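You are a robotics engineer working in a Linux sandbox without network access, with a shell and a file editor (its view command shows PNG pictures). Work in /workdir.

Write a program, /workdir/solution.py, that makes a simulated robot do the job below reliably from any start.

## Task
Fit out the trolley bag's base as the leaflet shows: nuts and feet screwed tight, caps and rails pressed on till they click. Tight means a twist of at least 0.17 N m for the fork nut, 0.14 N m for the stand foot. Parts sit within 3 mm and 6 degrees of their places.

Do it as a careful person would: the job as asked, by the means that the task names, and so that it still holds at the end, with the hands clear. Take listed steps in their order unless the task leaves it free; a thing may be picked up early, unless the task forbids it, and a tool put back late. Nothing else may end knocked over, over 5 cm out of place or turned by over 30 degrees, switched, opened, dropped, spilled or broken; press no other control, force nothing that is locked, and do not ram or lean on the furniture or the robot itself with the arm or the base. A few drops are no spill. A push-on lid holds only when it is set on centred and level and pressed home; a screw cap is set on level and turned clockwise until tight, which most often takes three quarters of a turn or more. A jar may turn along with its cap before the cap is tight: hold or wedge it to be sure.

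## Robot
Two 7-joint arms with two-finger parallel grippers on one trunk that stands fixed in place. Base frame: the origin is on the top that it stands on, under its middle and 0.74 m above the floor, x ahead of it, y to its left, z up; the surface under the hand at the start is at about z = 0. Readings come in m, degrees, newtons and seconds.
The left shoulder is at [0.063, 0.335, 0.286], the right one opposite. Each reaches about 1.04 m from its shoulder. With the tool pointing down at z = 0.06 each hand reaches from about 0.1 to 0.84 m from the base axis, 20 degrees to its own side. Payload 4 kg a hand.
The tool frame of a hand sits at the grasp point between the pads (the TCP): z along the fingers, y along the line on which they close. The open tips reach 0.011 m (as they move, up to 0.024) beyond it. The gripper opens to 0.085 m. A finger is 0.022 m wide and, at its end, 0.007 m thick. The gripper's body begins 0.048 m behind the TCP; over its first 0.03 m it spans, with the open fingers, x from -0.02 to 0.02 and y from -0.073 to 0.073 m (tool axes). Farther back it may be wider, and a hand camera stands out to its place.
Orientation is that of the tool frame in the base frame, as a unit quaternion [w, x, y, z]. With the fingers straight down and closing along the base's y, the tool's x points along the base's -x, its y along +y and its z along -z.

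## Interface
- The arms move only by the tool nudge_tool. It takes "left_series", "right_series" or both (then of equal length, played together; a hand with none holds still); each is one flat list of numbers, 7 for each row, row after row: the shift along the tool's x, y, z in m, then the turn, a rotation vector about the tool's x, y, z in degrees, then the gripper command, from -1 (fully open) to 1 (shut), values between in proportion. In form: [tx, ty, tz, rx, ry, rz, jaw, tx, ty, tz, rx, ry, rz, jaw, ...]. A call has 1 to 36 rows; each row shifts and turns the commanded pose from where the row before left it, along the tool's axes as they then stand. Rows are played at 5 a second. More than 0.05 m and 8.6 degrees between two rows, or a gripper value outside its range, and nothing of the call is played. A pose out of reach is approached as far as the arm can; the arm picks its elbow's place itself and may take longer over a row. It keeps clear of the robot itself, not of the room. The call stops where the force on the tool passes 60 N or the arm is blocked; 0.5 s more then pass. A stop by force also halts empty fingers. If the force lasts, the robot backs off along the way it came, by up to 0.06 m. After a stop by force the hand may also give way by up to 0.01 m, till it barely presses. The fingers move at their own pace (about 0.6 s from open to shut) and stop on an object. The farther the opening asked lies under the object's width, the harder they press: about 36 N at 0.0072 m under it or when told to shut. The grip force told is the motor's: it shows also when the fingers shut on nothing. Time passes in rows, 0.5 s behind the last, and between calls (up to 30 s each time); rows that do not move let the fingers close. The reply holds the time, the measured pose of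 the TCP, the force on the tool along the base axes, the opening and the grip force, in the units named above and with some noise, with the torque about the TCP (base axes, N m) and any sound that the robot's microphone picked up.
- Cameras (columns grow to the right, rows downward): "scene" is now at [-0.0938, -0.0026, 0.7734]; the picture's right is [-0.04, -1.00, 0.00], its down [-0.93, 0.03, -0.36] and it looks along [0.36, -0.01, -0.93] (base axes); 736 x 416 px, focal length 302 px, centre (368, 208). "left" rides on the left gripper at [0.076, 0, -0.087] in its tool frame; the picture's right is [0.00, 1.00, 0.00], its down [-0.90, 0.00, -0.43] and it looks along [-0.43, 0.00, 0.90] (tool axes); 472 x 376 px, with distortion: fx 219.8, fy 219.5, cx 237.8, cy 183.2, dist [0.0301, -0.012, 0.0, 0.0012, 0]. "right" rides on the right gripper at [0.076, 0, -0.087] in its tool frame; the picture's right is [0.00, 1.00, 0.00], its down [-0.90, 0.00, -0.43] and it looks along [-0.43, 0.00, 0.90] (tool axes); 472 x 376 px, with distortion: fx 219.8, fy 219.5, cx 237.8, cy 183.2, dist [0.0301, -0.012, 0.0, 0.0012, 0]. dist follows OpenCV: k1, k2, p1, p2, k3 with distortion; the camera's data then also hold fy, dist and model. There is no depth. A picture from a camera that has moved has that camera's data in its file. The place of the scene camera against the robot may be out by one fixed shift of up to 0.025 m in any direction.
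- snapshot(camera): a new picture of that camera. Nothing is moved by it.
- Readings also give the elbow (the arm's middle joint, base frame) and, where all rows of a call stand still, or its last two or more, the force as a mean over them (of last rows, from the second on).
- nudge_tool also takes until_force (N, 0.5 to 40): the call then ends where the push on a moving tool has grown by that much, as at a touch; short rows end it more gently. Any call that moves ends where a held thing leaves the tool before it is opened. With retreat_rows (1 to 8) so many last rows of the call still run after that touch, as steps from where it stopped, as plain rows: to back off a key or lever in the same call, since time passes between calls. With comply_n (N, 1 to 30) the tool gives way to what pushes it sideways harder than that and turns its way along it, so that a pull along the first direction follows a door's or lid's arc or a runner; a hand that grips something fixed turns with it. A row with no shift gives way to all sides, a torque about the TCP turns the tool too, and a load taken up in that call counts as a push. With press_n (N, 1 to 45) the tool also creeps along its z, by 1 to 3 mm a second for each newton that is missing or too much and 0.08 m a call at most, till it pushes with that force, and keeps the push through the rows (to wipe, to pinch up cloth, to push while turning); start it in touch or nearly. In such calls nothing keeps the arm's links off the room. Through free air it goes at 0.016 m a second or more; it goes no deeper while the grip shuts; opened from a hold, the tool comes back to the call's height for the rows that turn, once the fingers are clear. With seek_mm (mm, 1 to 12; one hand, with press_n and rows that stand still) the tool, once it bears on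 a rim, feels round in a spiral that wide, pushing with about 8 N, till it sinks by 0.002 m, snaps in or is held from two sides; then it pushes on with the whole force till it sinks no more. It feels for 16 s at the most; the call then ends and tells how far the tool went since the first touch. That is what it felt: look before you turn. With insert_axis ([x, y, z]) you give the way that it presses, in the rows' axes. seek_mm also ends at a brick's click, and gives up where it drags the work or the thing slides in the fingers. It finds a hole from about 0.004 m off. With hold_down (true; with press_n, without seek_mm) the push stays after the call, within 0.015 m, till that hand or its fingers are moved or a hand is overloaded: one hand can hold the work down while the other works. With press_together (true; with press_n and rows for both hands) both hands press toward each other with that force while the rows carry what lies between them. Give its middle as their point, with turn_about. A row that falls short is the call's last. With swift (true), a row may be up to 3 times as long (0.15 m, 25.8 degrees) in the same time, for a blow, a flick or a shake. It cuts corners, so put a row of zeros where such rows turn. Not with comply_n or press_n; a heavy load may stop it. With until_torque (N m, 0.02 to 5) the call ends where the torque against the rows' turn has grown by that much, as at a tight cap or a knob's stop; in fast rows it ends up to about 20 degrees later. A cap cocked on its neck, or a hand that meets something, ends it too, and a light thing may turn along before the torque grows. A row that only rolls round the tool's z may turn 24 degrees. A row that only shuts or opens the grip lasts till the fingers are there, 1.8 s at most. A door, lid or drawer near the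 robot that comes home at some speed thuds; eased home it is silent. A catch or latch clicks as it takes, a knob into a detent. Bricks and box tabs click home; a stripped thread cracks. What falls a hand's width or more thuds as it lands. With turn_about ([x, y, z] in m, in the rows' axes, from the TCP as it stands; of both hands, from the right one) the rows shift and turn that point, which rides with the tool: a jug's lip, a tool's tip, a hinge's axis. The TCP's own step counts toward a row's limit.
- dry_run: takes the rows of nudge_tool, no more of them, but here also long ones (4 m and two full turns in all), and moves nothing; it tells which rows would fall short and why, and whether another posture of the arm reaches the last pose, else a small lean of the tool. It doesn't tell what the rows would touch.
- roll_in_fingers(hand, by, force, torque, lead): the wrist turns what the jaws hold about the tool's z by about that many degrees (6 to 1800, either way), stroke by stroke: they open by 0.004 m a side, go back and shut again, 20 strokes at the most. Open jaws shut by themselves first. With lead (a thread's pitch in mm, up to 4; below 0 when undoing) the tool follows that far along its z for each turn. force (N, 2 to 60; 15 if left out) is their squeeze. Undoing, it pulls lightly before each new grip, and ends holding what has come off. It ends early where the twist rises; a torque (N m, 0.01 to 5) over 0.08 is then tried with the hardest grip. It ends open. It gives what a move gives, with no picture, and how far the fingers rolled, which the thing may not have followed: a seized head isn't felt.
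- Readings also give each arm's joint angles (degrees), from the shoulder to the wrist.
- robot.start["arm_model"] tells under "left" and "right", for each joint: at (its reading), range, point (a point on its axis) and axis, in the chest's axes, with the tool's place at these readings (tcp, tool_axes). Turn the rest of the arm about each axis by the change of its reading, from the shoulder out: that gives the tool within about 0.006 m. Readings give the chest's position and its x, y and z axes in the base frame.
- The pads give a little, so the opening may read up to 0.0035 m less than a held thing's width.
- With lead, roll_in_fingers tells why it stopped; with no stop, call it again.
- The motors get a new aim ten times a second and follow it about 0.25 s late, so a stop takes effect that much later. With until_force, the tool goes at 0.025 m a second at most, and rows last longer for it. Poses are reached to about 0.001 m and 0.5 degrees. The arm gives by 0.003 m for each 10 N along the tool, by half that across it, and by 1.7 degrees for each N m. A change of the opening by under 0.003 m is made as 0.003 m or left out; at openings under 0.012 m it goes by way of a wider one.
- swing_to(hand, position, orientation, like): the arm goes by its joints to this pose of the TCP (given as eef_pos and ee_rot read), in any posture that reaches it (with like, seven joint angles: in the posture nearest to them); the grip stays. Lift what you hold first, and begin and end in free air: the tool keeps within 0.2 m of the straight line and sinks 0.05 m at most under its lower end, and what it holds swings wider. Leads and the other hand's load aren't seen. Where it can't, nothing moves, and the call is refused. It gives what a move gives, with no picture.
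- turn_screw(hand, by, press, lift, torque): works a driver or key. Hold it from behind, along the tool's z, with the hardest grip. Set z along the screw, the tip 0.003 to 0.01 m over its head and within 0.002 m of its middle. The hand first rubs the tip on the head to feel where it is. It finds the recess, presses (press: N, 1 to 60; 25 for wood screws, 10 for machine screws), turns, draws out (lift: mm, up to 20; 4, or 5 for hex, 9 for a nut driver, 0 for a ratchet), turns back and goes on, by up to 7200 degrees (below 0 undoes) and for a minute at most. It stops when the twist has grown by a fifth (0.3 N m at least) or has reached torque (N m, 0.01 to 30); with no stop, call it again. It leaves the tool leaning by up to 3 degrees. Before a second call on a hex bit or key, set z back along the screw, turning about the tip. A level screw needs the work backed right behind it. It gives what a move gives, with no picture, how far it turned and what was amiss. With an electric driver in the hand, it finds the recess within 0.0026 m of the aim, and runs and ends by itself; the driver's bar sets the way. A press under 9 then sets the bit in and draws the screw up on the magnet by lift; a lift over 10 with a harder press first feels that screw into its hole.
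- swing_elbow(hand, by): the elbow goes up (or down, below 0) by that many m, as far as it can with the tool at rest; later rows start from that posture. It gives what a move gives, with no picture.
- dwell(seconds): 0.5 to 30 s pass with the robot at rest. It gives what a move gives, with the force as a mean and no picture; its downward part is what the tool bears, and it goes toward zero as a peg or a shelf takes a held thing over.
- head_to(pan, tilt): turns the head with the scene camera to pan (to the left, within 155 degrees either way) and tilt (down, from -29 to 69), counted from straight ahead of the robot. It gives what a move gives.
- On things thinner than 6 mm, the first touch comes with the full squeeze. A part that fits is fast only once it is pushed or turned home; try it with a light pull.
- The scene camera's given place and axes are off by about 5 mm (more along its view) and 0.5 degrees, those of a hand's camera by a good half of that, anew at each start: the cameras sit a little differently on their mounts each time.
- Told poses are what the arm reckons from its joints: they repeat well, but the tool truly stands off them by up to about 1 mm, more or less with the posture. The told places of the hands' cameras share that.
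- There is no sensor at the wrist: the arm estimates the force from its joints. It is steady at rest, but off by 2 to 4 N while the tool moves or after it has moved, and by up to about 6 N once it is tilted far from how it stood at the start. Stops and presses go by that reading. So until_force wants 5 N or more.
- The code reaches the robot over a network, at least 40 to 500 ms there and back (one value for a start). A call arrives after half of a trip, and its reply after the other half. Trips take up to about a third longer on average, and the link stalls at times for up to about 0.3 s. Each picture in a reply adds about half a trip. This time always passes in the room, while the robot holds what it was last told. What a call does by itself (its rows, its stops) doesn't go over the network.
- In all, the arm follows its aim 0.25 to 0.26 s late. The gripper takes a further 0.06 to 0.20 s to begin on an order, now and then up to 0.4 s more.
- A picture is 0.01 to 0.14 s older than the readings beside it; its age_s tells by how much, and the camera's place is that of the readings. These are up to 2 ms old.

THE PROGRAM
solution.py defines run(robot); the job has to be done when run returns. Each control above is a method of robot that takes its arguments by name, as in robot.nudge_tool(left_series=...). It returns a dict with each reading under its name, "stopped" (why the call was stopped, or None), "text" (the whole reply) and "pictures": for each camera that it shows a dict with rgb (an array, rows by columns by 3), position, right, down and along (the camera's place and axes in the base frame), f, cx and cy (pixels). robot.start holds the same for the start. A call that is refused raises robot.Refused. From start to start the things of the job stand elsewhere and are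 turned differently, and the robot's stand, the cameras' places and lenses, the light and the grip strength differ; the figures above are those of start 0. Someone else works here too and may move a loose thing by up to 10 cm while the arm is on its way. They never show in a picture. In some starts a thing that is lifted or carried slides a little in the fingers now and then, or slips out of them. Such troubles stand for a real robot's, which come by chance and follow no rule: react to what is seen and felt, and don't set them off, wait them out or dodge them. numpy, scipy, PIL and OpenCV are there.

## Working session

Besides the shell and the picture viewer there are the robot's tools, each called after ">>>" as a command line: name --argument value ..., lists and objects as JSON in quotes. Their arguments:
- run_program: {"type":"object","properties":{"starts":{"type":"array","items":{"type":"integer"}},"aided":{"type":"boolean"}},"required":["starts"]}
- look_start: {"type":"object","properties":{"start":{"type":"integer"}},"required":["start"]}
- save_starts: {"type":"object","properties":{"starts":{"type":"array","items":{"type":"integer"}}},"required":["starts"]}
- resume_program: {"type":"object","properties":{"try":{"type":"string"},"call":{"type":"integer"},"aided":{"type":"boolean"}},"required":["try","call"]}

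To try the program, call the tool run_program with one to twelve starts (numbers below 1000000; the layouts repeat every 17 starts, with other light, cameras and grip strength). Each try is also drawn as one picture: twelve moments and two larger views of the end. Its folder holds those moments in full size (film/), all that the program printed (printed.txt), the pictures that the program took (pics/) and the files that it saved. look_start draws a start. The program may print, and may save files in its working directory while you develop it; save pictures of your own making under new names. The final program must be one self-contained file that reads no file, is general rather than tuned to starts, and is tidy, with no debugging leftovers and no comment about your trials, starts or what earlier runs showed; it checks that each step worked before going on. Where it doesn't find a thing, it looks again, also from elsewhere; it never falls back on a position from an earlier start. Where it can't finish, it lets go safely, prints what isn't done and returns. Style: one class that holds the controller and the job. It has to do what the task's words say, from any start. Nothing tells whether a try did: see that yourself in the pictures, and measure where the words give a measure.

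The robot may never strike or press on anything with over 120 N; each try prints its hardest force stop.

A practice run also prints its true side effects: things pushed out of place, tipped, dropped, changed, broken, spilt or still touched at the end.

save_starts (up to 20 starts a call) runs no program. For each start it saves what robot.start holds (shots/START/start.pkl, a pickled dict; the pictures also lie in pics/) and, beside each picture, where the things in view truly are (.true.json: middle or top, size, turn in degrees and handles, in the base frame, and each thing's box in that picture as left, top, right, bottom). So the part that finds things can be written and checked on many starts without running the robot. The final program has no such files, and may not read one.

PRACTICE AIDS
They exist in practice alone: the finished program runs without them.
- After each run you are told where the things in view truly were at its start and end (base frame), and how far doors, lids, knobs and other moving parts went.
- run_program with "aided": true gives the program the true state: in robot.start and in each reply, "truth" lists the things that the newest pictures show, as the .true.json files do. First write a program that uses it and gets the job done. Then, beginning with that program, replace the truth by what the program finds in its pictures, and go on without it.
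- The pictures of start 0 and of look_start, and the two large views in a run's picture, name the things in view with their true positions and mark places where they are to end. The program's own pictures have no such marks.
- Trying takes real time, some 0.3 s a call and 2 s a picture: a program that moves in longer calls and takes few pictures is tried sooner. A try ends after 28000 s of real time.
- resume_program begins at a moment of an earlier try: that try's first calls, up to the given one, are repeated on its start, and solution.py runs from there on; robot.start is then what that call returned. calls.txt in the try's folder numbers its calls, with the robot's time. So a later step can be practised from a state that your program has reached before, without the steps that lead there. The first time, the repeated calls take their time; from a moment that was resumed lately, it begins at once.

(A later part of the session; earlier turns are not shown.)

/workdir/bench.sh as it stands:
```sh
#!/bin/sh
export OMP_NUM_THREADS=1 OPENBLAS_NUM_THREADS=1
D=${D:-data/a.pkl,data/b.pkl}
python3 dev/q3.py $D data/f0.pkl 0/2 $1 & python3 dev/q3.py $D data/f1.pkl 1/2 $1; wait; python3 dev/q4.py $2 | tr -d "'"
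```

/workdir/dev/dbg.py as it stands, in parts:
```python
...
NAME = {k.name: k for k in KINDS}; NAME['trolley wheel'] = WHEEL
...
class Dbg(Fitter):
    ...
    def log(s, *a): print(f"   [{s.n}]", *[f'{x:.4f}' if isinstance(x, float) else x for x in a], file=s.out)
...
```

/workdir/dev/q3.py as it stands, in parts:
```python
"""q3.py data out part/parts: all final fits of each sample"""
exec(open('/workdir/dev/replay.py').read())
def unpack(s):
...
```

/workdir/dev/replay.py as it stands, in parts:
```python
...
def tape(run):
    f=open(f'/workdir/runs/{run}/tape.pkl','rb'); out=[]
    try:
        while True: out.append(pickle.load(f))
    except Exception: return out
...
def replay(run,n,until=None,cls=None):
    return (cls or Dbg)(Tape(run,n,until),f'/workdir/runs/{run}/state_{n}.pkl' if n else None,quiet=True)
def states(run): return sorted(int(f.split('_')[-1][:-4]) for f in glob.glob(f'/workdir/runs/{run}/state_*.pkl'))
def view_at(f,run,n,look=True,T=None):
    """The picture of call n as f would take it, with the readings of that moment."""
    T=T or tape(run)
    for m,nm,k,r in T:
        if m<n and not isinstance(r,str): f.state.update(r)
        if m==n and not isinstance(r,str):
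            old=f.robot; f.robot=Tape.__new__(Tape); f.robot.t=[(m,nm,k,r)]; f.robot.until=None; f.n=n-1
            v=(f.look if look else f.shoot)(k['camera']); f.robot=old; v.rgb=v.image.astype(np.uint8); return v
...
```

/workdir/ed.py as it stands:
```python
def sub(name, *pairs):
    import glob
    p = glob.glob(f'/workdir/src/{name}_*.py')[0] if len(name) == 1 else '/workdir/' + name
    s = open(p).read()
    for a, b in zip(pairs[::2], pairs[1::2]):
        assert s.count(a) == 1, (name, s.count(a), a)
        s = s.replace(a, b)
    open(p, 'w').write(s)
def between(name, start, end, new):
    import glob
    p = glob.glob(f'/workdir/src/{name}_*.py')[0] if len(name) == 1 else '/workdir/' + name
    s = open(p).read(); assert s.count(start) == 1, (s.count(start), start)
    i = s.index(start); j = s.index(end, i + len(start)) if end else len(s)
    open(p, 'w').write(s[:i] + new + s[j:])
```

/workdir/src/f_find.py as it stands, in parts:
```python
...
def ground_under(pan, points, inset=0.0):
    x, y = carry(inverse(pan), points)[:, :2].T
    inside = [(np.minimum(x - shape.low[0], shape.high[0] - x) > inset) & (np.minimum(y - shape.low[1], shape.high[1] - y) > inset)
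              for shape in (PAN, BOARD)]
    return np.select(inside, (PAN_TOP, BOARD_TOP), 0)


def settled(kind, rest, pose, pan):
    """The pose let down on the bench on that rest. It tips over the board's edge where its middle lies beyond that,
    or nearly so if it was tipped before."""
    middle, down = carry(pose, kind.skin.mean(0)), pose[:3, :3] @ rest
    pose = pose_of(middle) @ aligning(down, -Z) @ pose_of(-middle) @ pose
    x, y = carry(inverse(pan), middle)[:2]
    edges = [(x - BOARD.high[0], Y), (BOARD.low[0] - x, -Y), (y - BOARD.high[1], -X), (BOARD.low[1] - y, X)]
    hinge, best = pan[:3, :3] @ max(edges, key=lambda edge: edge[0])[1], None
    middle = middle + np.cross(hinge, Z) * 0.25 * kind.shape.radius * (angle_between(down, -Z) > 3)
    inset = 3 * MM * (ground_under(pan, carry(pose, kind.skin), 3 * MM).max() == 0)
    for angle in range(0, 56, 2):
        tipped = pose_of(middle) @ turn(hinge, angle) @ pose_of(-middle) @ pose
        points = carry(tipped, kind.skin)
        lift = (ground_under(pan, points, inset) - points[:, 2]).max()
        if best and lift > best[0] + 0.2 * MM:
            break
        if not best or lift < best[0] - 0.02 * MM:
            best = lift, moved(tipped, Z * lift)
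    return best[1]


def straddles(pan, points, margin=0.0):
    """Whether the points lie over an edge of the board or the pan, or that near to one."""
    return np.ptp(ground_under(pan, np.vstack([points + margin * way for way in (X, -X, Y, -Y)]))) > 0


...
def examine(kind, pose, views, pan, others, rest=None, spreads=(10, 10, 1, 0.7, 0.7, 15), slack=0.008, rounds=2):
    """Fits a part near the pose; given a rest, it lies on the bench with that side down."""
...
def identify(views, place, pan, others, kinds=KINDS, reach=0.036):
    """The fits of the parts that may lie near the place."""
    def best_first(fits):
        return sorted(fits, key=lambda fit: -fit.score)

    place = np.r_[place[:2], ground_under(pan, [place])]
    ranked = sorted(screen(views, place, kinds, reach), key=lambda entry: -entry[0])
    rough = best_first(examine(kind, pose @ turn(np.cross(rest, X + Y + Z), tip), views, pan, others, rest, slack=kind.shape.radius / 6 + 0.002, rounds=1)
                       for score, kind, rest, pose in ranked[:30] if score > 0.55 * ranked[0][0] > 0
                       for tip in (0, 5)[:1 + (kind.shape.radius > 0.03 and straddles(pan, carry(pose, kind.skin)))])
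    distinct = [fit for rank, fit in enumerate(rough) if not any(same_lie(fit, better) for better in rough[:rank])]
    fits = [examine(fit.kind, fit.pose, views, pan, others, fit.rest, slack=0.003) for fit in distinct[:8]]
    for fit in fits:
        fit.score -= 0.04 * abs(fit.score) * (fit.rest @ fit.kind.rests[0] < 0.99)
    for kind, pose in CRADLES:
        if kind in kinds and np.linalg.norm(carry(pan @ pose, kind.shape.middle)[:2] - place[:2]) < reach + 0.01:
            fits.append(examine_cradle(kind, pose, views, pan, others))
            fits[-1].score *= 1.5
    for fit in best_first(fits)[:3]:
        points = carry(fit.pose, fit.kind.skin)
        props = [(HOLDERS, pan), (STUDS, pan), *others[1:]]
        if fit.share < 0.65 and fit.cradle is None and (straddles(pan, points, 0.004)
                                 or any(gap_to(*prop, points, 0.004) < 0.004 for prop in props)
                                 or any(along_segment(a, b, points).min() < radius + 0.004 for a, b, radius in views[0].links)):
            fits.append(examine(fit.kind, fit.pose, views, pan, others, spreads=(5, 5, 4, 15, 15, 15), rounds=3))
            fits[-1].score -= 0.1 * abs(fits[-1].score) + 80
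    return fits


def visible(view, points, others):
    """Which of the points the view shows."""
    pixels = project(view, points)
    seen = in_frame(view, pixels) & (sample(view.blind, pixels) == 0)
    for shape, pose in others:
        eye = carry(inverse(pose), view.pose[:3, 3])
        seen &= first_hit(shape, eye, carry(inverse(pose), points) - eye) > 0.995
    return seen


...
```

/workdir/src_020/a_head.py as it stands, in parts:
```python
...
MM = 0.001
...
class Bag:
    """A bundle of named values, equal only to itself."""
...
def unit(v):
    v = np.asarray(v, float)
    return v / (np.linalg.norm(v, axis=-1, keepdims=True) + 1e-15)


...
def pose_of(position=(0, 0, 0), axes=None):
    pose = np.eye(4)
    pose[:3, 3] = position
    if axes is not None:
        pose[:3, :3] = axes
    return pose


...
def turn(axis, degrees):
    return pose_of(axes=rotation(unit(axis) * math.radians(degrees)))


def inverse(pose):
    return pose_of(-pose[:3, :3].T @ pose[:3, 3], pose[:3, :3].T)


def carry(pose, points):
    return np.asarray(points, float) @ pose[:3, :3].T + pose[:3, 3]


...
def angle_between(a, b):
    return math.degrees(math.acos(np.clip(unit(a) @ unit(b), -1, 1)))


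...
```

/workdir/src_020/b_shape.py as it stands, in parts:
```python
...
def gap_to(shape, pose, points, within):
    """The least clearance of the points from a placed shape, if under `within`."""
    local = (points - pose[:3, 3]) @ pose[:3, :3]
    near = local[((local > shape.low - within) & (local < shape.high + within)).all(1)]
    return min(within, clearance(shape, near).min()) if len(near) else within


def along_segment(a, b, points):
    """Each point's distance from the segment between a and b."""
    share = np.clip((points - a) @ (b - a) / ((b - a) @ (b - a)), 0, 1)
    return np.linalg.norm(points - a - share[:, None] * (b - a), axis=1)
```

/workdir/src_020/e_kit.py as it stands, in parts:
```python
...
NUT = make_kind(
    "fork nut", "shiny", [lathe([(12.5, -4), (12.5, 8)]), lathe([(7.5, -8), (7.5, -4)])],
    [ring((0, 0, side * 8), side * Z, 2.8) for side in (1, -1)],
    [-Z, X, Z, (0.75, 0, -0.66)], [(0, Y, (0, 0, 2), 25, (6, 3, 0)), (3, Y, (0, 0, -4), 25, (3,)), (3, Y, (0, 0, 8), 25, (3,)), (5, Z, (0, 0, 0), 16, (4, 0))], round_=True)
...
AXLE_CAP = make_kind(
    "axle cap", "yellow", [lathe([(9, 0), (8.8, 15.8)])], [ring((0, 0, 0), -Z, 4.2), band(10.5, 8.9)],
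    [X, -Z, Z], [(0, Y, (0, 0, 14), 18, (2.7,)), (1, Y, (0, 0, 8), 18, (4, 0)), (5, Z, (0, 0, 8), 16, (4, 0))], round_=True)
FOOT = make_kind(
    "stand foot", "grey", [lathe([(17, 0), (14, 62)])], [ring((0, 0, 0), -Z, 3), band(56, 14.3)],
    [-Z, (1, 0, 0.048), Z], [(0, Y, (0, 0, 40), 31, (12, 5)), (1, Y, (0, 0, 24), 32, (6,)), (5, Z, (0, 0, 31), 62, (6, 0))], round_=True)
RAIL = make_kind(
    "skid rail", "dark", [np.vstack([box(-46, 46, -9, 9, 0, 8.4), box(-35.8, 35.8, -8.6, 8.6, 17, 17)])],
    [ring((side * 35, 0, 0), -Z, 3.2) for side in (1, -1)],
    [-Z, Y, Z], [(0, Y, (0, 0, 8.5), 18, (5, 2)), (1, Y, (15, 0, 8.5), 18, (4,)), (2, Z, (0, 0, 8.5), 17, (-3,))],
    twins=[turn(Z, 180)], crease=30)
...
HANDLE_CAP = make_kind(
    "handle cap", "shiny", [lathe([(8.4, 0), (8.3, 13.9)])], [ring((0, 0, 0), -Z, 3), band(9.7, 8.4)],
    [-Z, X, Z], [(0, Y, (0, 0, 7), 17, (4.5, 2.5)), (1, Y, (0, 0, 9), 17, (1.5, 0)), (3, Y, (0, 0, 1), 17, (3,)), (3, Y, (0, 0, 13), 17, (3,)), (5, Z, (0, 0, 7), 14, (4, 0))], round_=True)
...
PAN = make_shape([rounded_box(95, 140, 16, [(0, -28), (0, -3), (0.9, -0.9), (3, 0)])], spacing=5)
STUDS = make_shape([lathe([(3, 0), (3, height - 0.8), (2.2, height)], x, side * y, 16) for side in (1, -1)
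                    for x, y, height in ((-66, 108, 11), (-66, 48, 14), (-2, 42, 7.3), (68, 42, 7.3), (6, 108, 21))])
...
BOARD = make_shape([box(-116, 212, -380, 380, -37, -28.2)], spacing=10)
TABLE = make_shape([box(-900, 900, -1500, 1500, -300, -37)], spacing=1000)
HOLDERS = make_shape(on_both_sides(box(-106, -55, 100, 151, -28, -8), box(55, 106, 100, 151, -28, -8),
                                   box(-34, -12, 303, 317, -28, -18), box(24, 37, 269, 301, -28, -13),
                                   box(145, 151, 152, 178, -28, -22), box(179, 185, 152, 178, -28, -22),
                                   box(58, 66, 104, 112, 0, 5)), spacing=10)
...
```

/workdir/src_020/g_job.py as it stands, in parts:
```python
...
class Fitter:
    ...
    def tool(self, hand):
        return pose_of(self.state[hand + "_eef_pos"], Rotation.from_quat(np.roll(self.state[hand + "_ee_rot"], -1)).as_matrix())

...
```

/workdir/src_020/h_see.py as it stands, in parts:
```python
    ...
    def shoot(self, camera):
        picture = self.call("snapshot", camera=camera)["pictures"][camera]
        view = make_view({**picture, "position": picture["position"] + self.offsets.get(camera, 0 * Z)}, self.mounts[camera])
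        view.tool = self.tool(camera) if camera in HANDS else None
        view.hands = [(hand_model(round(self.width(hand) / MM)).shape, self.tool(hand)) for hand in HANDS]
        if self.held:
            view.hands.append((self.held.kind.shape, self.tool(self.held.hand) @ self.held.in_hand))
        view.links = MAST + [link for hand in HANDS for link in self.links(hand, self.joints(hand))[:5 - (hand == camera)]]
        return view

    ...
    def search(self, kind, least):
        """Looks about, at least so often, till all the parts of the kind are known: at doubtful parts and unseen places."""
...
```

View /workdir/v/a.png

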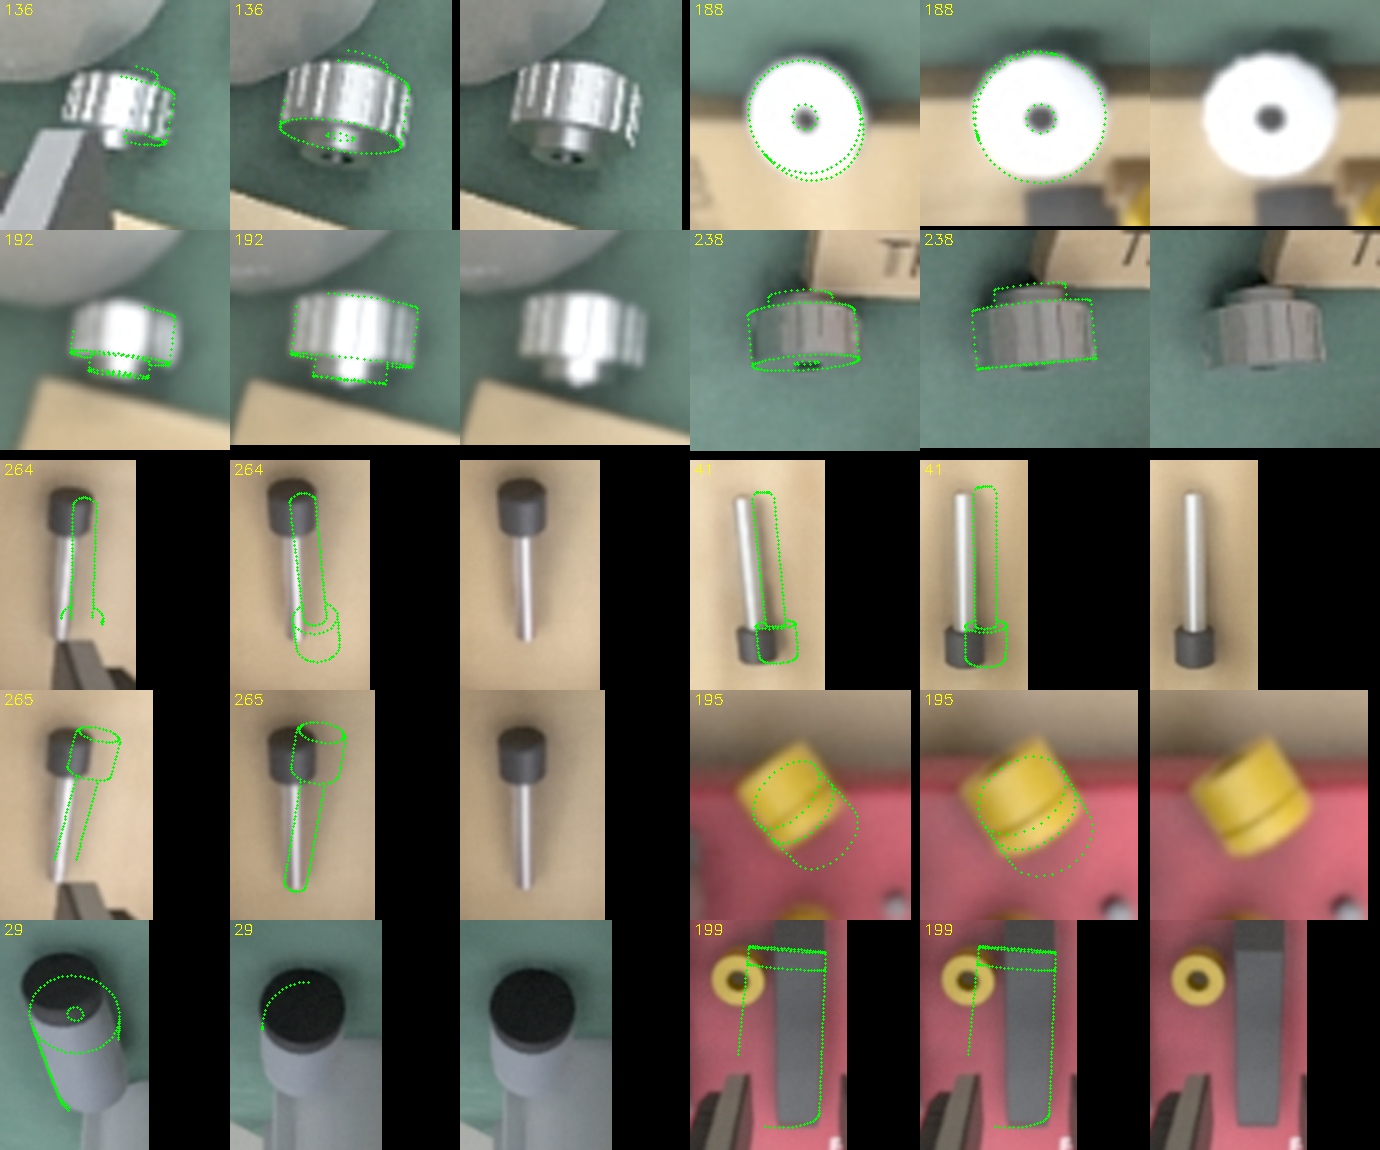

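```bash
cd /workdir && python3 - <<'E'
from ed import *
sub('f','''    middle = middle + np.cross(hinge, Z) * 0.25 * kind.shape.radius * (angle_between(down, -Z) > 3)
    inset = 3 * MM * (ground_under(pan, carry(pose, kind.skin), 3 * MM).max() == 0)
    for angle in range(0, 56, 2):
''','''    inset = 3 * MM * (ground_under(pan, carry(pose, kind.skin), 3 * MM).max() == 0)
    across = np.ptp(ground_under(pan, carry(pose, kind.skin), inset)) > 0
    middle = middle + np.cross(hinge, Z) * 0.25 * kind.shape.radius * (across and angle_between(down, -Z) > 3)
    for angle in range(0, 56 if across else 1, 2):
''')
between('f','    for fit in best_first(fits)[:3]:','def visible','''    props = [(HOLDERS, pan), (STUDS, pan), *others]
    for fit in best_first(fits)[:3]:
        points = carry(fit.pose, fit.kind.skin)
        propped = (straddles(pan, points, 0.004) or any(gap_to(*prop, points, 0.004) < 0.004 for prop in props if prop[0] is not PAN)
                   or any(along_segment(a, b, points).min() < radius + 0.004 for a, b, radius in views[0].links))
        if propped and fit.share < 0.65 and fit.cradle is None:
            free = examine(fit.kind, fit.pose, views, pan, others, spreads=(5, 5, 4, 15, 15, 15), rounds=3)
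            free.score -= 0.1 * abs(free.score) + 80
            points = carry(free.pose, free.kind.skin)
            if any(gap_to(*prop, points, 0.003) < 0.003 for prop in props + [(TABLE, pan), (BOARD, pan)]):
                fits.append(free)
    return fits


''')
E
./bench.sh nut,pin,axle,foot,rail s | cut -c1-150
cat > dev/q7.py <<'E'
exec(open('/workdir/dev/replay.py').read())
import io,re as _re
class Cap(Dbg):
    def sight_held(s,view,grounded=False):
        h=s.held; old=h.in_hand; line=[]
        if h.kind in (NUT,RAIL,HANDLE_CAP,FOOT,AXLE_CAP) and not grounded:
            t=min([t for t in s.truth if NAME.get(t['name']) is h.kind],key=lambda t:np.linalg.norm(t['centre']-s.tool(h.hand)[:3,3]),default=None)
            m=h.kind.shape.middle
            for a in (0,180,90,-90)[:4 if h.kind is RAIL else 2]:
                h.in_hand=old@pose_of(m)@turn(X,a)@pose_of(-m); got=[]; s.log=lambda *x:got.append(x); Fitter.sight_held(s,view); del s.log
                line.append(f'{got[0][1]:.2f}/{got[0][2]:.0f}')
            tilt=np.degrees(np.arccos((s.tool(h.hand)@old)[2,2].clip(-1,1)))
            print(RUN[4:],s.n,h.kind.name,'WRONG' if t and abs(t['tilt']-tilt)>40 else 'ok',*line,flush=True)
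        h.in_hand=old; Fitter.sight_held(s,view,grounded)
for RUN in sys.argv[1:]:
    T=tape(RUN); L=open(f'/workdir/runs/{RUN}/log.txt').read(); S=states(RUN)
    for m in _re.finditer(r'=== \[(\d+)\].* (fork nut|skid rail|handle cap|stand foot) . try((?:\n[^=].*)*)',L):
        g=_re.search(r'again (\w+) .* w(\d+) ',m[3]); hs=_re.findall(r'\[(\d+)\]\s+(?:held|SLID) \[',m[3])
        if not g or not hs: continue
        f=replay(RUN,int(m[1]),cls=Cap); f.out=io.StringIO(); kind=NAME[m[2]]
        n0=int(_re.search(r'\[(\d+)\] take True',m[3])[1]); nn=int(_re.search(r'\[(\d+)\] again',m[3])[1])
        slot=next(s for s in f.slots if s.kind is kind and not s.done)
        snaps=[e[0] for e in T if e[1]=='snapshot' and int(m[1])<e[0]<=nn]
        d=_re.search(r'again \w+ .*?\[(.*?)\]z(\S+)',m[3]); z=float(d[2])
        if abs(z)<.99: continue
        st={}
        for e in T:
            if e[0]<n0 and not isinstance(e[3],str): st.update(e[3])
        hand=g[1]; f.state.update(st); tool=f.tool(hand); c=np.array([float(x) for x in d[1].split()])/1000
        R_=np.c_[np.cross(unit(tool[:3,1]*(1,1,0)),Z*z),unit(tool[:3,1]*(1,1,0)),Z*z]; local=inverse(tool)@pose_of(c,R_)@pose_of(-kind.shape.middle)
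        local[1,3]-=carry(local,kind.shape.middle)[1]
        f.held=Bag(kind=kind,hand=hand,width=int(g[2])*MM,in_hand=local)
        for n in hs[:2]:
            held=f.held; f.held=None; v=view_at(f,RUN,int(n),look=False,T=T); f.held=held; f.sight_held(v)
E
export OMP_NUM_THREADS=1 OPENBLAS_NUM_THREADS=1; (python3 dev/q7.py 020_start26 020_start32 020_start30 020_start18 020_start21 020_start27 > v/a.txt 2>&1 & python3 dev/q7.py 020_start20 020_start25 020_start28 020_start29 020_start31 020_start33 > v/b.txt 2>&1; wait); cat v/a.txt v/b.txt | awk '{k=$3" "$4" "$5; s=""; for(i=6;i<=NF;i++){split($i,a,"/"); s=s a[1]*100 (i<NF?"/":"")}; o[k]=o[k]" "s} END{for(k in o)print k":"o[k]}' | sort | cut -c1-900
```

```text
134 020_start33 121 (fork nut, side) 90 2 [0.8 1.2] GOT rk nut t49 c601/700 e0.50 L133 r0 4mm TRUE rk nut t90 c601/822 e0.46 L135 r0
188 016_start16 74 (fork nut, tilt) 53 2 [0.8 1.2] GOT rk nut t70 c1438/926 e0.76 L148 r0 4mm TRUE rk nut t49 c1370/892 e0.48 L151 r0
238 016_start5 135 (fork nut, tilt) 43 2 [0.8 1.1] GOT rk nut t49 c624/736 e0.70 L144 r0 5mm TRUE []
29 020_start20 437 (stand foot, side) 93 1 [1.1] GOT d foot t93 c841/1474 e0.45 L104 r0 7mm TRUE []
195 016_start16 354 (axle cap, side) 82 2 [0.8 1.1] GOT le cap t60 c411/1046 e0.50 L132 r0 5mm TRUE le cap t90 c461/916 e0.25 L138 r0
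199 016_start16 461 (axle cap, flip) 180 1 [0.7] GOT d foot t104 c1531/3240 e0.53 L129 r0 27mm TRUE []
239 016_start5 142 (fork nut, tilt) 43 2 [0.8 1.1] GOT rk nut t52 c653/736 e0.61 L127 r0 5mm TRUE rk nut t49 c649/702 e0.64 L120 r0
287 016_start9 337 (fork nut, side) 90 2 [0.9 1.2] GOT le cap t90 c842/947 e0.84 L153 r0 22mm TRUE []
202 (4, 4, {(fork nut, side): 1, (fork nut, tilt): 2, (axle cap, side): 1})
margins [0.01 0.07 0.12 0.19 0.25]
```

```bash
cd /workdir && wc -l src/*.py && cat mk.sh && cat src/a_head.py src/b_shape.py
```

```text
   113 src/a_head.py
   108 src/b_shape.py
   146 src/c_vision.py
    79 src/d_arm.py
   118 src/e_kit.py
   327 src/f_find.py
   281 src/g_job.py
   291 src/h_see.py
   137 src/i_plan.py
   311 src/j_fit.py
     3 src/z_run.py
  1914 total
#!/bin/sh
# mk.sh [eN]: the program alone, or with the debugging layer and an experiment behind it
if [ -z "$1" ]; then cat src/[a-z]_*.py | grep -v '#D$' > solution.py; else cat src/[a-y]_*.py dev/armconst.py dev/dbg.py dev/$1.py > solution.py; fi
"""Fits out the trolley bag's base as its leaflet shows.

Lengths are in metres. A pose is a 4x4 matrix; a part's own z is its upright or its axis.
"""
import contextlib
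import functools
import itertools
import math
import re

import cv2
import numpy as np
from scipy.linalg import block_diag
from scipy.spatial import ConvexHull
from scipy.spatial.transform import Rotation

MM = 0.001
X, Y, Z = np.eye(3)
HANDS = ("left", "right")
SIDES = {"left": 1, "right": -1}


class Bag:
    """A bundle of named values, equal only to itself."""

    def __init__(self, **values):
        self.__dict__.update(values)


# ---------------------------------------------------------------- poses

def unit(v):
    v = np.asarray(v, float)
    return v / (np.linalg.norm(v, axis=-1, keepdims=True) + 1e-15)


def rotation(vector):
    return cv2.Rodrigues(np.asarray(vector, float))[0]


def rotation_vector(matrix):
    return Rotation.from_matrix(matrix[:3, :3]).as_rotvec()


def pose_of(position=(0, 0, 0), axes=None):
    pose = np.eye(4)
    pose[:3, 3] = position
    if axes is not None:
        pose[:3, :3] = axes
    return pose


def shift(x=0.0, y=0.0, z=0.0):
    return pose_of((x, y, z))


def turn(axis, degrees):
    return pose_of(axes=rotation(unit(axis) * math.radians(degrees)))


def inverse(pose):
    return pose_of(-pose[:3, :3].T @ pose[:3, 3], pose[:3, :3].T)


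def carry(pose, points):
    return np.asarray(points, float) @ pose[:3, :3].T + pose[:3, 3]


def moved(pose, vector):
    return pose_of(pose[:3, 3] + vector, pose[:3, :3])


def twisted(pose, twist):
    """The pose shifted by twist[:3] and turned about its origin by twist[3:], in outer axes."""
    return pose_of(pose[:3, 3] + twist[:3], rotation(twist[3:]) @ pose[:3, :3])


def angle_between(a, b):
    return math.degrees(math.acos(np.clip(unit(a) @ unit(b), -1, 1)))


def apart(a, b):
    """Distance and angle in degrees between two poses."""
    cosine = (np.trace(a[:3, :3].T @ b[:3, :3]) - 1) / 2
    return np.linalg.norm(a[:3, 3] - b[:3, 3]), math.degrees(math.acos(np.clip(cosine, -1, 1)))


def alike(a, b):
    distance, angle = apart(a, b)
    return distance < 0.025 and angle < 25


def heading(vector):
    return math.degrees(math.atan2(vector[1], vector[0]))


def aligning(a, b):
    """The least turn that takes direction a to direction b."""
    axis = np.cross(a, b)
    if np.linalg.norm(axis) < 1e-9:
        axis = np.cross(a, X if abs(unit(a)[0]) < 0.9 else Y)
    return turn(axis, angle_between(a, b))


def pointing_down(yaw=0.0, pitch=0.0):
    return turn(Z, yaw) @ turn(Y, 180 + pitch)


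def lean_of(tools):
    """The angle in degrees between the fingers and straight down."""
    return np.degrees(np.arccos(np.clip(-tools[..., 2, 2], -1, 1)))


# ---------------------------------------------------------------- shapes, as unions of convex pieces

def box(x0, x1, y0, y1, z0, z1):
    return np.array(list(itertools.product((x0, x1), (y0, y1), (z0, z1))), float) * MM


def lathe(profile, x=0.0, y=0.0, sides=32):
    """A convex body of revolution from (radius, height) pairs in mm."""
    angles = np.arange(sides) * 2 * np.pi / sides
    return np.array([(x + r * math.cos(a), y + r * math.sin(a), z) for r, z in profile for a in angles]) * MM


def rounded_box(half_x, half_y, radius, levels):
    """A slab with round upright corners; levels are (inset, height) pairs in mm."""
    points = []
    for (inset, z), quarter, step in itertools.product(levels, range(4), range(7)):
        a, middle = (quarter + step / 6) * np.pi / 2, (quarter + 0.5) * np.pi / 2
        points.append((math.copysign(half_x - radius, math.cos(middle)) + (radius - inset) * math.cos(a),
                       math.copysign(half_y - radius, math.sin(middle)) + (radius - inset) * math.sin(a), z))
    return np.array(points) * MM


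def ring(centre, normal, radius):
    """The rim of a hole or of a coloured disc, in mm."""
    return np.array(centre, float) * MM, np.array(normal, float), radius * MM, False


def band(height, radius):
    """A groove or a change of colour round a body of revolution, in mm."""
    return Z * height * MM, Z, radius * MM, True


def make_shape(pieces, rings=(), spacing=1.5, crease=50):
    """Bounding planes of each piece, and points along all edges with the normals of their two faces."""
    planes, rows = [], []
    for points in pieces:
        hull = ConvexHull(points)
        planes.append(np.unique(hull.equations.round(6) + 0.0, axis=0))
        for face, neighbours in enumerate(hull.neighbors):
            for corner, other in enumerate(neighbours):
                n1, n2 = hull.equations[face, :3], hull.equations[other, :3]
                if other > face and n1 @ n2 < 0.9999:
                    a, b = points[np.delete(hull.simplices[face], corner)]
                    length = np.linalg.norm(b - a)
                    count = max(1, round(length / (spacing * MM)))
                    rows += [np.r_[a + (b - a) * (k + 0.5) / count, (b - a) / length, n1, n2,
                                   angle_between(n1, n2) > crease, length / count] for k in range(count)]
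    for centre, normal, radius, radial in rings:
        u = aligning(Z, normal)[:3, 0]
        v = np.cross(normal, u)
        count = max(12, round(2 * np.pi * radius / (spacing * MM)))
        for a in np.arange(count) * 2 * np.pi / count:
            spoke = u * math.cos(a) + v * math.sin(a)
            face = spoke if radial else normal
            rows.append(np.r_[centre + radius * spoke, np.cross(normal, spoke), face, face, 1, 2 * np.pi * radius / count])
    rows = np.array(rows)
    corners = np.vstack(pieces)
    middle = (corners.min(0) + corners.max(0)) / 2
    return Bag(pieces=pieces, planes=planes, low=corners.min(0), high=corners.max(0), points=rows[:, :3], tangents=rows[:, 3:6], face1=rows[:, 6:9],
               face2=rows[:, 9:12], sharp=rows[:, 12] > 0, lengths=rows[:, 13], corners=corners, middle=middle,
               radius=np.linalg.norm(corners - middle, axis=1).max())


def skin(pieces, spacing):
    """Points all over the surface of convex pieces, about so many mm apart."""
    points = []
    for piece in pieces:
        for a, b, c in piece[ConvexHull(piece).simplices]:
            count = math.ceil(max(np.linalg.norm([b - a, c - a, c - b], axis=1)) / (0.6 * spacing * MM))
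            shares = np.argwhere(np.tri(count + 1)[::-1]) / count
            points.append(a + shares @ [b - a, c - a])
    points = np.vstack(points)
    middle = points.mean(0)
    points = points[np.argsort(-np.linalg.norm(points - middle, axis=1))]
    return points[np.unique((points / (spacing * MM)).round(), axis=0, return_index=True)[1]]


def first_hit(shape, eye, rays):
    """Where eye + t * ray first enters the shape (t; infinite for a miss), in the shape's frame."""
    best, towards = np.full(len(rays), np.inf), shape.middle - eye
    near = np.flatnonzero(towards @ towards - (unit(rays) @ towards) ** 2 < shape.radius ** 2)
    for planes in shape.planes:
        slope = rays[near] @ planes[:, :3].T
        slope[np.abs(slope) < 1e-12] = 1e-12
        t = -(planes[:, :3] @ eye + planes[:, 3]) / slope
        enter, leave = np.where(slope < 0, t, -np.inf).max(1), np.where(slope > 0, t, np.inf).min(1)
        best[near] = np.where((enter < leave) & (leave > 0), np.minimum(best[near], enter), best[near])
    return best


def clearance(shape, points):
    """A lower bound of each point's distance from the shape; below zero inside it."""
    return np.min([(points @ planes[:, :3].T + planes[:, 3]).max(1) for planes in shape.planes], axis=0)


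def gap_to(shape, pose, points, within):
    """The least clearance of the points from a placed shape, if under `within`."""
    local = (points - pose[:3, 3]) @ pose[:3, :3]
    near = local[((local > shape.low - within) & (local < shape.high + within)).all(1)]
    return min(within, clearance(shape, near).min()) if len(near) else within


def along_segment(a, b, points):
    """Each point's distance from the segment between a and b."""
    share = np.clip((points - a) @ (b - a) / ((b - a) @ (b - a)), 0, 1)
    return np.linalg.norm(points - a - share[:, None] * (b - a), axis=1)
```

```bash
cd /workdir && cat src/c_vision.py src/d_arm.py
```

```text
# ---------------------------------------------------------------- cameras and model fitting

def make_view(picture, mount):
    """A picture with its camera; `mount` is how the camera truly sits against its told place."""
    axes = Rotation.from_matrix(np.array([picture["right"], picture["down"], picture["along"]], float).T)
    told = pose_of(picture["position"], axes.as_matrix())
    return Bag(told=told, pose=told @ mount, focal=np.array([picture["f"], picture.get("fy", picture["f"])]),
               centre=np.array([picture["cx"], picture["cy"]]), dist=np.array(picture.get("dist", np.zeros(5)), float),
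               image=np.array(picture["rgb"], np.float32), matter=None, blind=None)


def project(view, points):
    local = (np.asarray(points, float).reshape(-1, 3) - view.pose[:3, 3]) @ view.pose[:3, :3]
    x, y = (local[:, :2] / np.maximum(local[:, 2:], 1e-3)).clip(-1.9, 1.9).T
    k1, k2, p1, p2, _ = view.dist
    r2 = x * x + y * y
    gain = 1 + k1 * r2 + k2 * np.minimum(r2, 2.5) ** 2
    return np.c_[x * gain + 2 * p1 * x * y + p2 * (r2 + 2 * x * x),
                 y * gain + 2 * p2 * x * y + p1 * (r2 + 2 * y * y)] * view.focal + view.centre


def rays_through(view, pixels):
    matrix = np.array([[view.focal[0], 0, view.centre[0]], [0, view.focal[1], view.centre[1]], [0, 0, 1]])
    flat = cv2.undistortPoints(np.array(pixels, float).reshape(-1, 1, 2), matrix, view.dist).reshape(-1, 2)
    return np.c_[flat, np.ones(len(flat))] @ view.pose[:3, :3].T


def on_level(view, pixels, height):
    rays = rays_through(view, pixels)
    return view.pose[:3, 3] + rays * (height - view.pose[2, 3]) / np.minimum(rays[:, 2:], -1e-3)


def in_frame(view, pixels, border=3):
    return ((pixels >= border) & (pixels < np.array(view.image.shape[1::-1]) - border)).all(-1)


def sample(image, pixels):
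    pixels = np.asarray(pixels, np.float32)
    if not len(pixels):
        return np.zeros(pixels.shape[:-1] + image.shape[2:], image.dtype)
    flat = pixels.reshape(len(pixels), -1, 2)
    values = cv2.remap(image, flat[..., 0], flat[..., 1], cv2.INTER_LINEAR, borderMode=cv2.BORDER_REPLICATE)
    return values.reshape(pixels.shape[:-1] + image.shape[2:])


def seen_edges(shape, pose, view, others=()):
    """The shape's edge points that this view shows, each with its pixel and its normal in the picture."""
    eye = carry(inverse(pose), view.pose[:3, 3])
    rays = shape.points - eye
    front1, front2 = (rays * shape.face1).sum(1) < 0, (rays * shape.face2).sum(1) < 0
    index = np.flatnonzero((front1 != front2) | (front1 & shape.sharp))
    rays, limb = rays[index], (front1 != front2)[index]
    across = unit(np.cross(rays, shape.tangents[index]))
    across *= np.where((across * (shape.face1 + shape.face2)[index]).sum(1) < 0, -1, 1)[:, None]
    depth = np.linalg.norm(rays, axis=1)
    keep = first_hit(shape, eye, rays + across * 0.05 * MM) > 1 - 0.6 * MM / depth
    outline = limb & np.isinf(first_hit(shape, eye, rays + across * (depth * 1.5 / view.focal[0])[:, None]))
    world = carry(pose, shape.points[index])
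    pixels = project(view, world)
    along = project(view, world + shape.tangents[index] @ pose[:3, :3].T * 0.1 * MM) - pixels
    scale = np.linalg.norm(along, axis=1) + 1e-9
    normals = np.c_[-along[:, 1], along[:, 0]] / scale[:, None]
    outward = project(view, world + across @ pose[:3, :3].T * 0.1 * MM) - pixels
    normals *= np.where((normals * outward).sum(1) < 0, -1, 1)[:, None]
    keep &= in_frame(view, pixels) & ((world - view.pose[:3, 3]) @ view.pose[:3, 2] > 0.02)
    if view.blind is not None and keep.any():
        keep &= sample(view.blind, pixels) == 0
    for other, other_pose in others:
        if keep.any():
            back = inverse(other_pose)
            other_eye = carry(back, view.pose[:3, 3])
            keep[keep] = first_hit(other, other_eye, carry(back, world[keep]) - other_eye) > 1 - 0.6 * MM / depth[keep]
    weights = np.minimum(shape.lengths[index] * scale / (0.1 * MM), 4.0) / 2
    return Bag(points=shape.points[index][keep], pixels=pixels[keep], normals=normals[keep], outline=outline[keep],
               weights=weights[keep])


def seek_edges(view, edges, reach):
    """For each edge point, how far along its normal the picture's edge lies, and how clear it is (0 to 1)."""
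    steps = np.arange(-reach - 2, reach + 2.01, 0.5)
    line = edges.pixels[:, None] + edges.normals[:, None] * steps[:, None]
    side = edges.normals[:, None, ::-1] * (-0.7, 0.7)
    profile = sum(sample(view.image, line + side * k) for k in (-1, 0, 1)) / 3
    slope = np.linalg.norm(profile[:, 4:] + profile[:, 3:-1] - profile[:, 1:-3] - profile[:, :-4], axis=2) / 3
    inner = slope[:, 1:-1]
    places = steps[3:-3]
    merit = np.where((inner >= slope[:, :-2]) & (inner > slope[:, 2:]), inner / (inner + 10), 0)
    if view.matter is not None:
        matter = sample(view.matter, line)
        drop = matter[:, :-6] - matter[:, 6:]
        merit *= np.where(edges.outline[:, None], np.clip(0.45 + 0.8 * drop, 0.1, 1), 1)
    best = (merit * np.exp(-0.5 * (places / reach) ** 2)).argmax(1)
    row = np.arange(len(best))
    before, peak, after = slope[row, best], slope[row, best + 1], slope[row, best + 2]
    offsets = places[best] + 0.25 * np.clip((after - before) / (2 * peak - before - after + 1e-6), -1, 1)
    return offsets, np.where(merit[row, best] > 0, np.clip((peak - 2.5) / 6, 0, 1), 0)


def stiffness(spreads, axes=np.eye(3)):
    """The weight of a belief in a pose, from its spreads in mm along these axes and in degrees about them."""
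    frame = np.kron(np.eye(2), axes[:3, :3])
    return frame @ np.diag(np.r_[np.array(spreads[:3]) * MM, np.radians(spreads[3:])] ** -2.0) @ frame.T


def twist_between(start, end):
    return np.r_[end[:3, 3] - start[:3, 3], rotation_vector(end[:3, :3] @ start[:3, :3].T)]


def refine(shape, pose, views, reaches, belief, others=(), camera=None, swell=0.001):
    """Pulls the shape's edges onto those of the pictures, held by a belief (a pose and its stiffness).

    With `camera`, the stiffness of the belief that the camera sits as told, its mount is fitted as well,
    and with it the arm's small error in each view. Glare may move the whole outline by about `swell` pixels.
    """
    unknowns, beliefs = [pose], [belief]
    if camera is not None:
        unknowns += [inverse(views[0].told) @ views[0].pose] + [np.eye(4)] * len(views)
        beliefs += [(np.eye(4), camera)] + [(np.eye(4), stiffness((0.5, 0.5, 0.5, 0.1, 0.1, 0.1)))] * len(views)
    hold = block_diag(*(weight for _, weight in beliefs), swell ** -2)
    for reach in reaches:
        rows, found = [], []
        for index, view in enumerate(views):
            edges = seen_edges(shape, unknowns[0], view, others)
            world, told = carry(unknowns[0], edges.points), view.told[:3, :3]
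            pull = np.array([((project(view, world + 0.1 * MM * axis) - edges.pixels) * edges.normals).sum(1)
                             for axis in (X, Y, Z)]).T / (0.1 * MM)
            blocks = [np.c_[pull, np.cross(world - unknowns[0][:3, 3], pull)]]
            if camera is not None:
                ride = -np.c_[pull @ told, np.cross(world - view.pose[:3, 3], pull) @ told]
                blocks += [ride] + [ride * (k == index) for k in range(len(views))]
            rows.append(np.c_[np.hstack(blocks), edges.outline])
            found.append(np.c_[(*seek_edges(view, edges, reach), edges.weights)] if len(world) else np.zeros((0, 3)))
        rows, (offsets, clear, weights) = np.vstack(rows), np.vstack(found).T
        wanted = np.concatenate([twist_between(now, then) for now, (then, _) in zip(unknowns, beliefs)] + [[0]])
        step = np.zeros(len(hold))
        for tolerance in reach * np.array([1, 0.6, 0.4, 0.3, 0.25, 0.25]):
            trust = weights * clear / (1 + ((offsets - rows @ step) / tolerance) ** 2) ** 2 / max(0.7, 0.2 * reach) ** 2
            normal = rows.T @ (rows * trust[:, None]) + hold
            step = np.linalg.solve(normal, rows.T @ (trust * offsets) + hold @ wanted)
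        unknowns = [twisted(now, twist) for now, twist in zip(unknowns, step[:-1].reshape(-1, 6))]
        for view, error in zip(views, unknowns[2:]):
            view.pose = view.told @ error @ unknowns[1]
    agreed = (weights * clear * np.exp(-0.5 * ((offsets - rows @ step) / 0.7) ** 2)).sum()
    return Bag(pose=unknowns[0], mount=unknowns[:2][-1], agreed=agreed, length=weights.sum(),
               share=agreed / max(weights.sum(), 1e-9), spread=np.sqrt(np.diag(np.linalg.inv(normal))))

# ---------------------------------------------------------------- the arms

def other_hand(hand):
    return HANDS[hand == "left"]


def make_arm(model, chest):
    """The arm's joint axes with all joints at zero, in the base frame."""
    undo, axes, points = pose_of(chest), [], []
    for at, point, axis in zip(model["at"], np.array(model["point"]), np.array(model["axis"])):
        axes.append(undo[:3, :3] @ unit(axis))
        points.append(carry(undo, point))
        undo = undo @ pose_of(point) @ turn(axis, -at) @ pose_of(-point)
    axes, points = np.array(axes), np.array(points)
    tool = undo @ pose_of(model["tcp"], np.array(model["tool_axes"]).T)
    return Bag(axes=axes, points=points, tool=tool, signs=np.sign(axes.sum(1)), limits=np.array(model["range"]),
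               shoulder=np.r_[points[0, :2], points[1, 2]], upper=points[3, 2] - points[1, 2],
               fore=points[5, 2] - points[3, 2], wrist=tool[2, 3] - points[5, 2])


def forward(arm, joints):
    """The tool's pose, and the shoulder, elbow and wrist, at these joint angles."""
    pose, places = np.eye(4), []
    for angle, point, axis in zip(np.radians(joints), arm.points, arm.axes):
        places.append(pose[:3, :3] @ point + pose[:3, 3])
        spin = rotation(axis * angle)
        pose = pose @ pose_of(point - spin @ point, spin)
    return pose @ arm.tool, np.array(places)[1::2]


def postures(arm, tool, swivels):
    """Joint angles and elbow places that reach the pose, with the elbow swung from straight up by each angle."""
    line = tool[:3, 3] - arm.wrist * tool[:3, 2] - arm.shoulder
    span = np.linalg.norm(line)
    if not 0.2 < span < arm.upper + arm.fore - 0.01:
        return np.zeros((0, 7)), np.zeros((0, 3))
    along = (span ** 2 + arm.upper ** 2 - arm.fore ** 2) / (2 * span)
    side = unit(np.cross(line, Z) + 1e-9)
    swivels = np.radians(swivels)[:, None]
    upper = line / span * along + math.sqrt(arm.upper ** 2 - along ** 2) * (
        np.cos(swivels) * np.cross(side, line / span) + np.sin(swivels) * side)
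    found = []
    for lean in (1, -1):
        q1 = np.arctan2(lean * upper[:, 1], lean * upper[:, 0])
        q2 = lean * np.arccos(upper[:, 2] / arm.upper)
        frame = Rotation.from_euler("ZY", np.c_[q1, q2])
        fore = frame.inv().apply(line - upper)
        q3, q4 = np.arctan2(fore[:, 1], fore[:, 0]), np.arccos(fore[:, 2] / arm.fore)
        rest = (frame * Rotation.from_euler("ZY", np.c_[q3, q4])).inv().as_matrix() @ tool[:3, :3] @ arm.tool[:3, :3].T
        for bend in (1, -1):
            found.append(np.c_[q1, q2, q3, q4, np.arctan2(bend * rest[:, 1, 2], bend * rest[:, 0, 2]),
                               bend * np.arccos(rest[:, 2, 2].clip(-1, 1)),
                               np.arctan2(bend * rest[:, 2, 1], -bend * rest[:, 2, 0])])
    return np.degrees(np.vstack(found)) * arm.signs, np.tile(arm.shoulder + upper, (4, 1))


def tip_reach(width):
    """How far the finger tips reach beyond the TCP at this opening."""
    return (math.sqrt(57.5 ** 2 - (width / MM / 2 - 5.7) ** 2) - 33) * MM


@functools.lru_cache(None)
def hand_model(millimetres):
    """The hand at this opening in the tool frame: the pieces that its camera sees, and points all over it."""
    def both_sides(half, outline):
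        return [np.array([(x, side * y, z) for x in (-half, half) for y, z in outline]) * MM for side in (1, -1)]

    gap, tip = millimetres / 2, tip_reach(millimetres * MM) / MM
    knuckle = 60 + 15 * millimetres / 85
    fingers = (both_sides(11, [(gap, tip), (gap + 7.3, tip), (gap, tip - 38), (gap + 7.3, tip - 38)])
               + both_sides(8, [(gap + 7, tip - 4), (gap + 14, tip - 12), (gap + 16, tip - 45), (gap + 2, tip - 45)]))
    links = (both_sides(14, [(gap + 10, tip - 42), (gap + 31, tip - 45), (knuckle, -67), (knuckle - 8, -92), (30, -80)])
             + both_sides(19.5, [(gap, tip - 43), (gap + 15, tip - 43), (22, -66), (5, -62)]))
    palm = [box(-16, 16, -20, 20, -80, -48), lathe([(38, -170), (38, -72), (25, -60)], sides=12)]
    fittings = [box(30, 97, -15, 15, -118, -84), box(-55, -28, -22, 22, -118, -84), box(0, 80, -44, 44, -168, -140)]
    return Bag(shape=make_shape(fingers + links + palm, spacing=100), fingers=skin(fingers, 4),
               body=skin(links + palm + fittings, 12))
```

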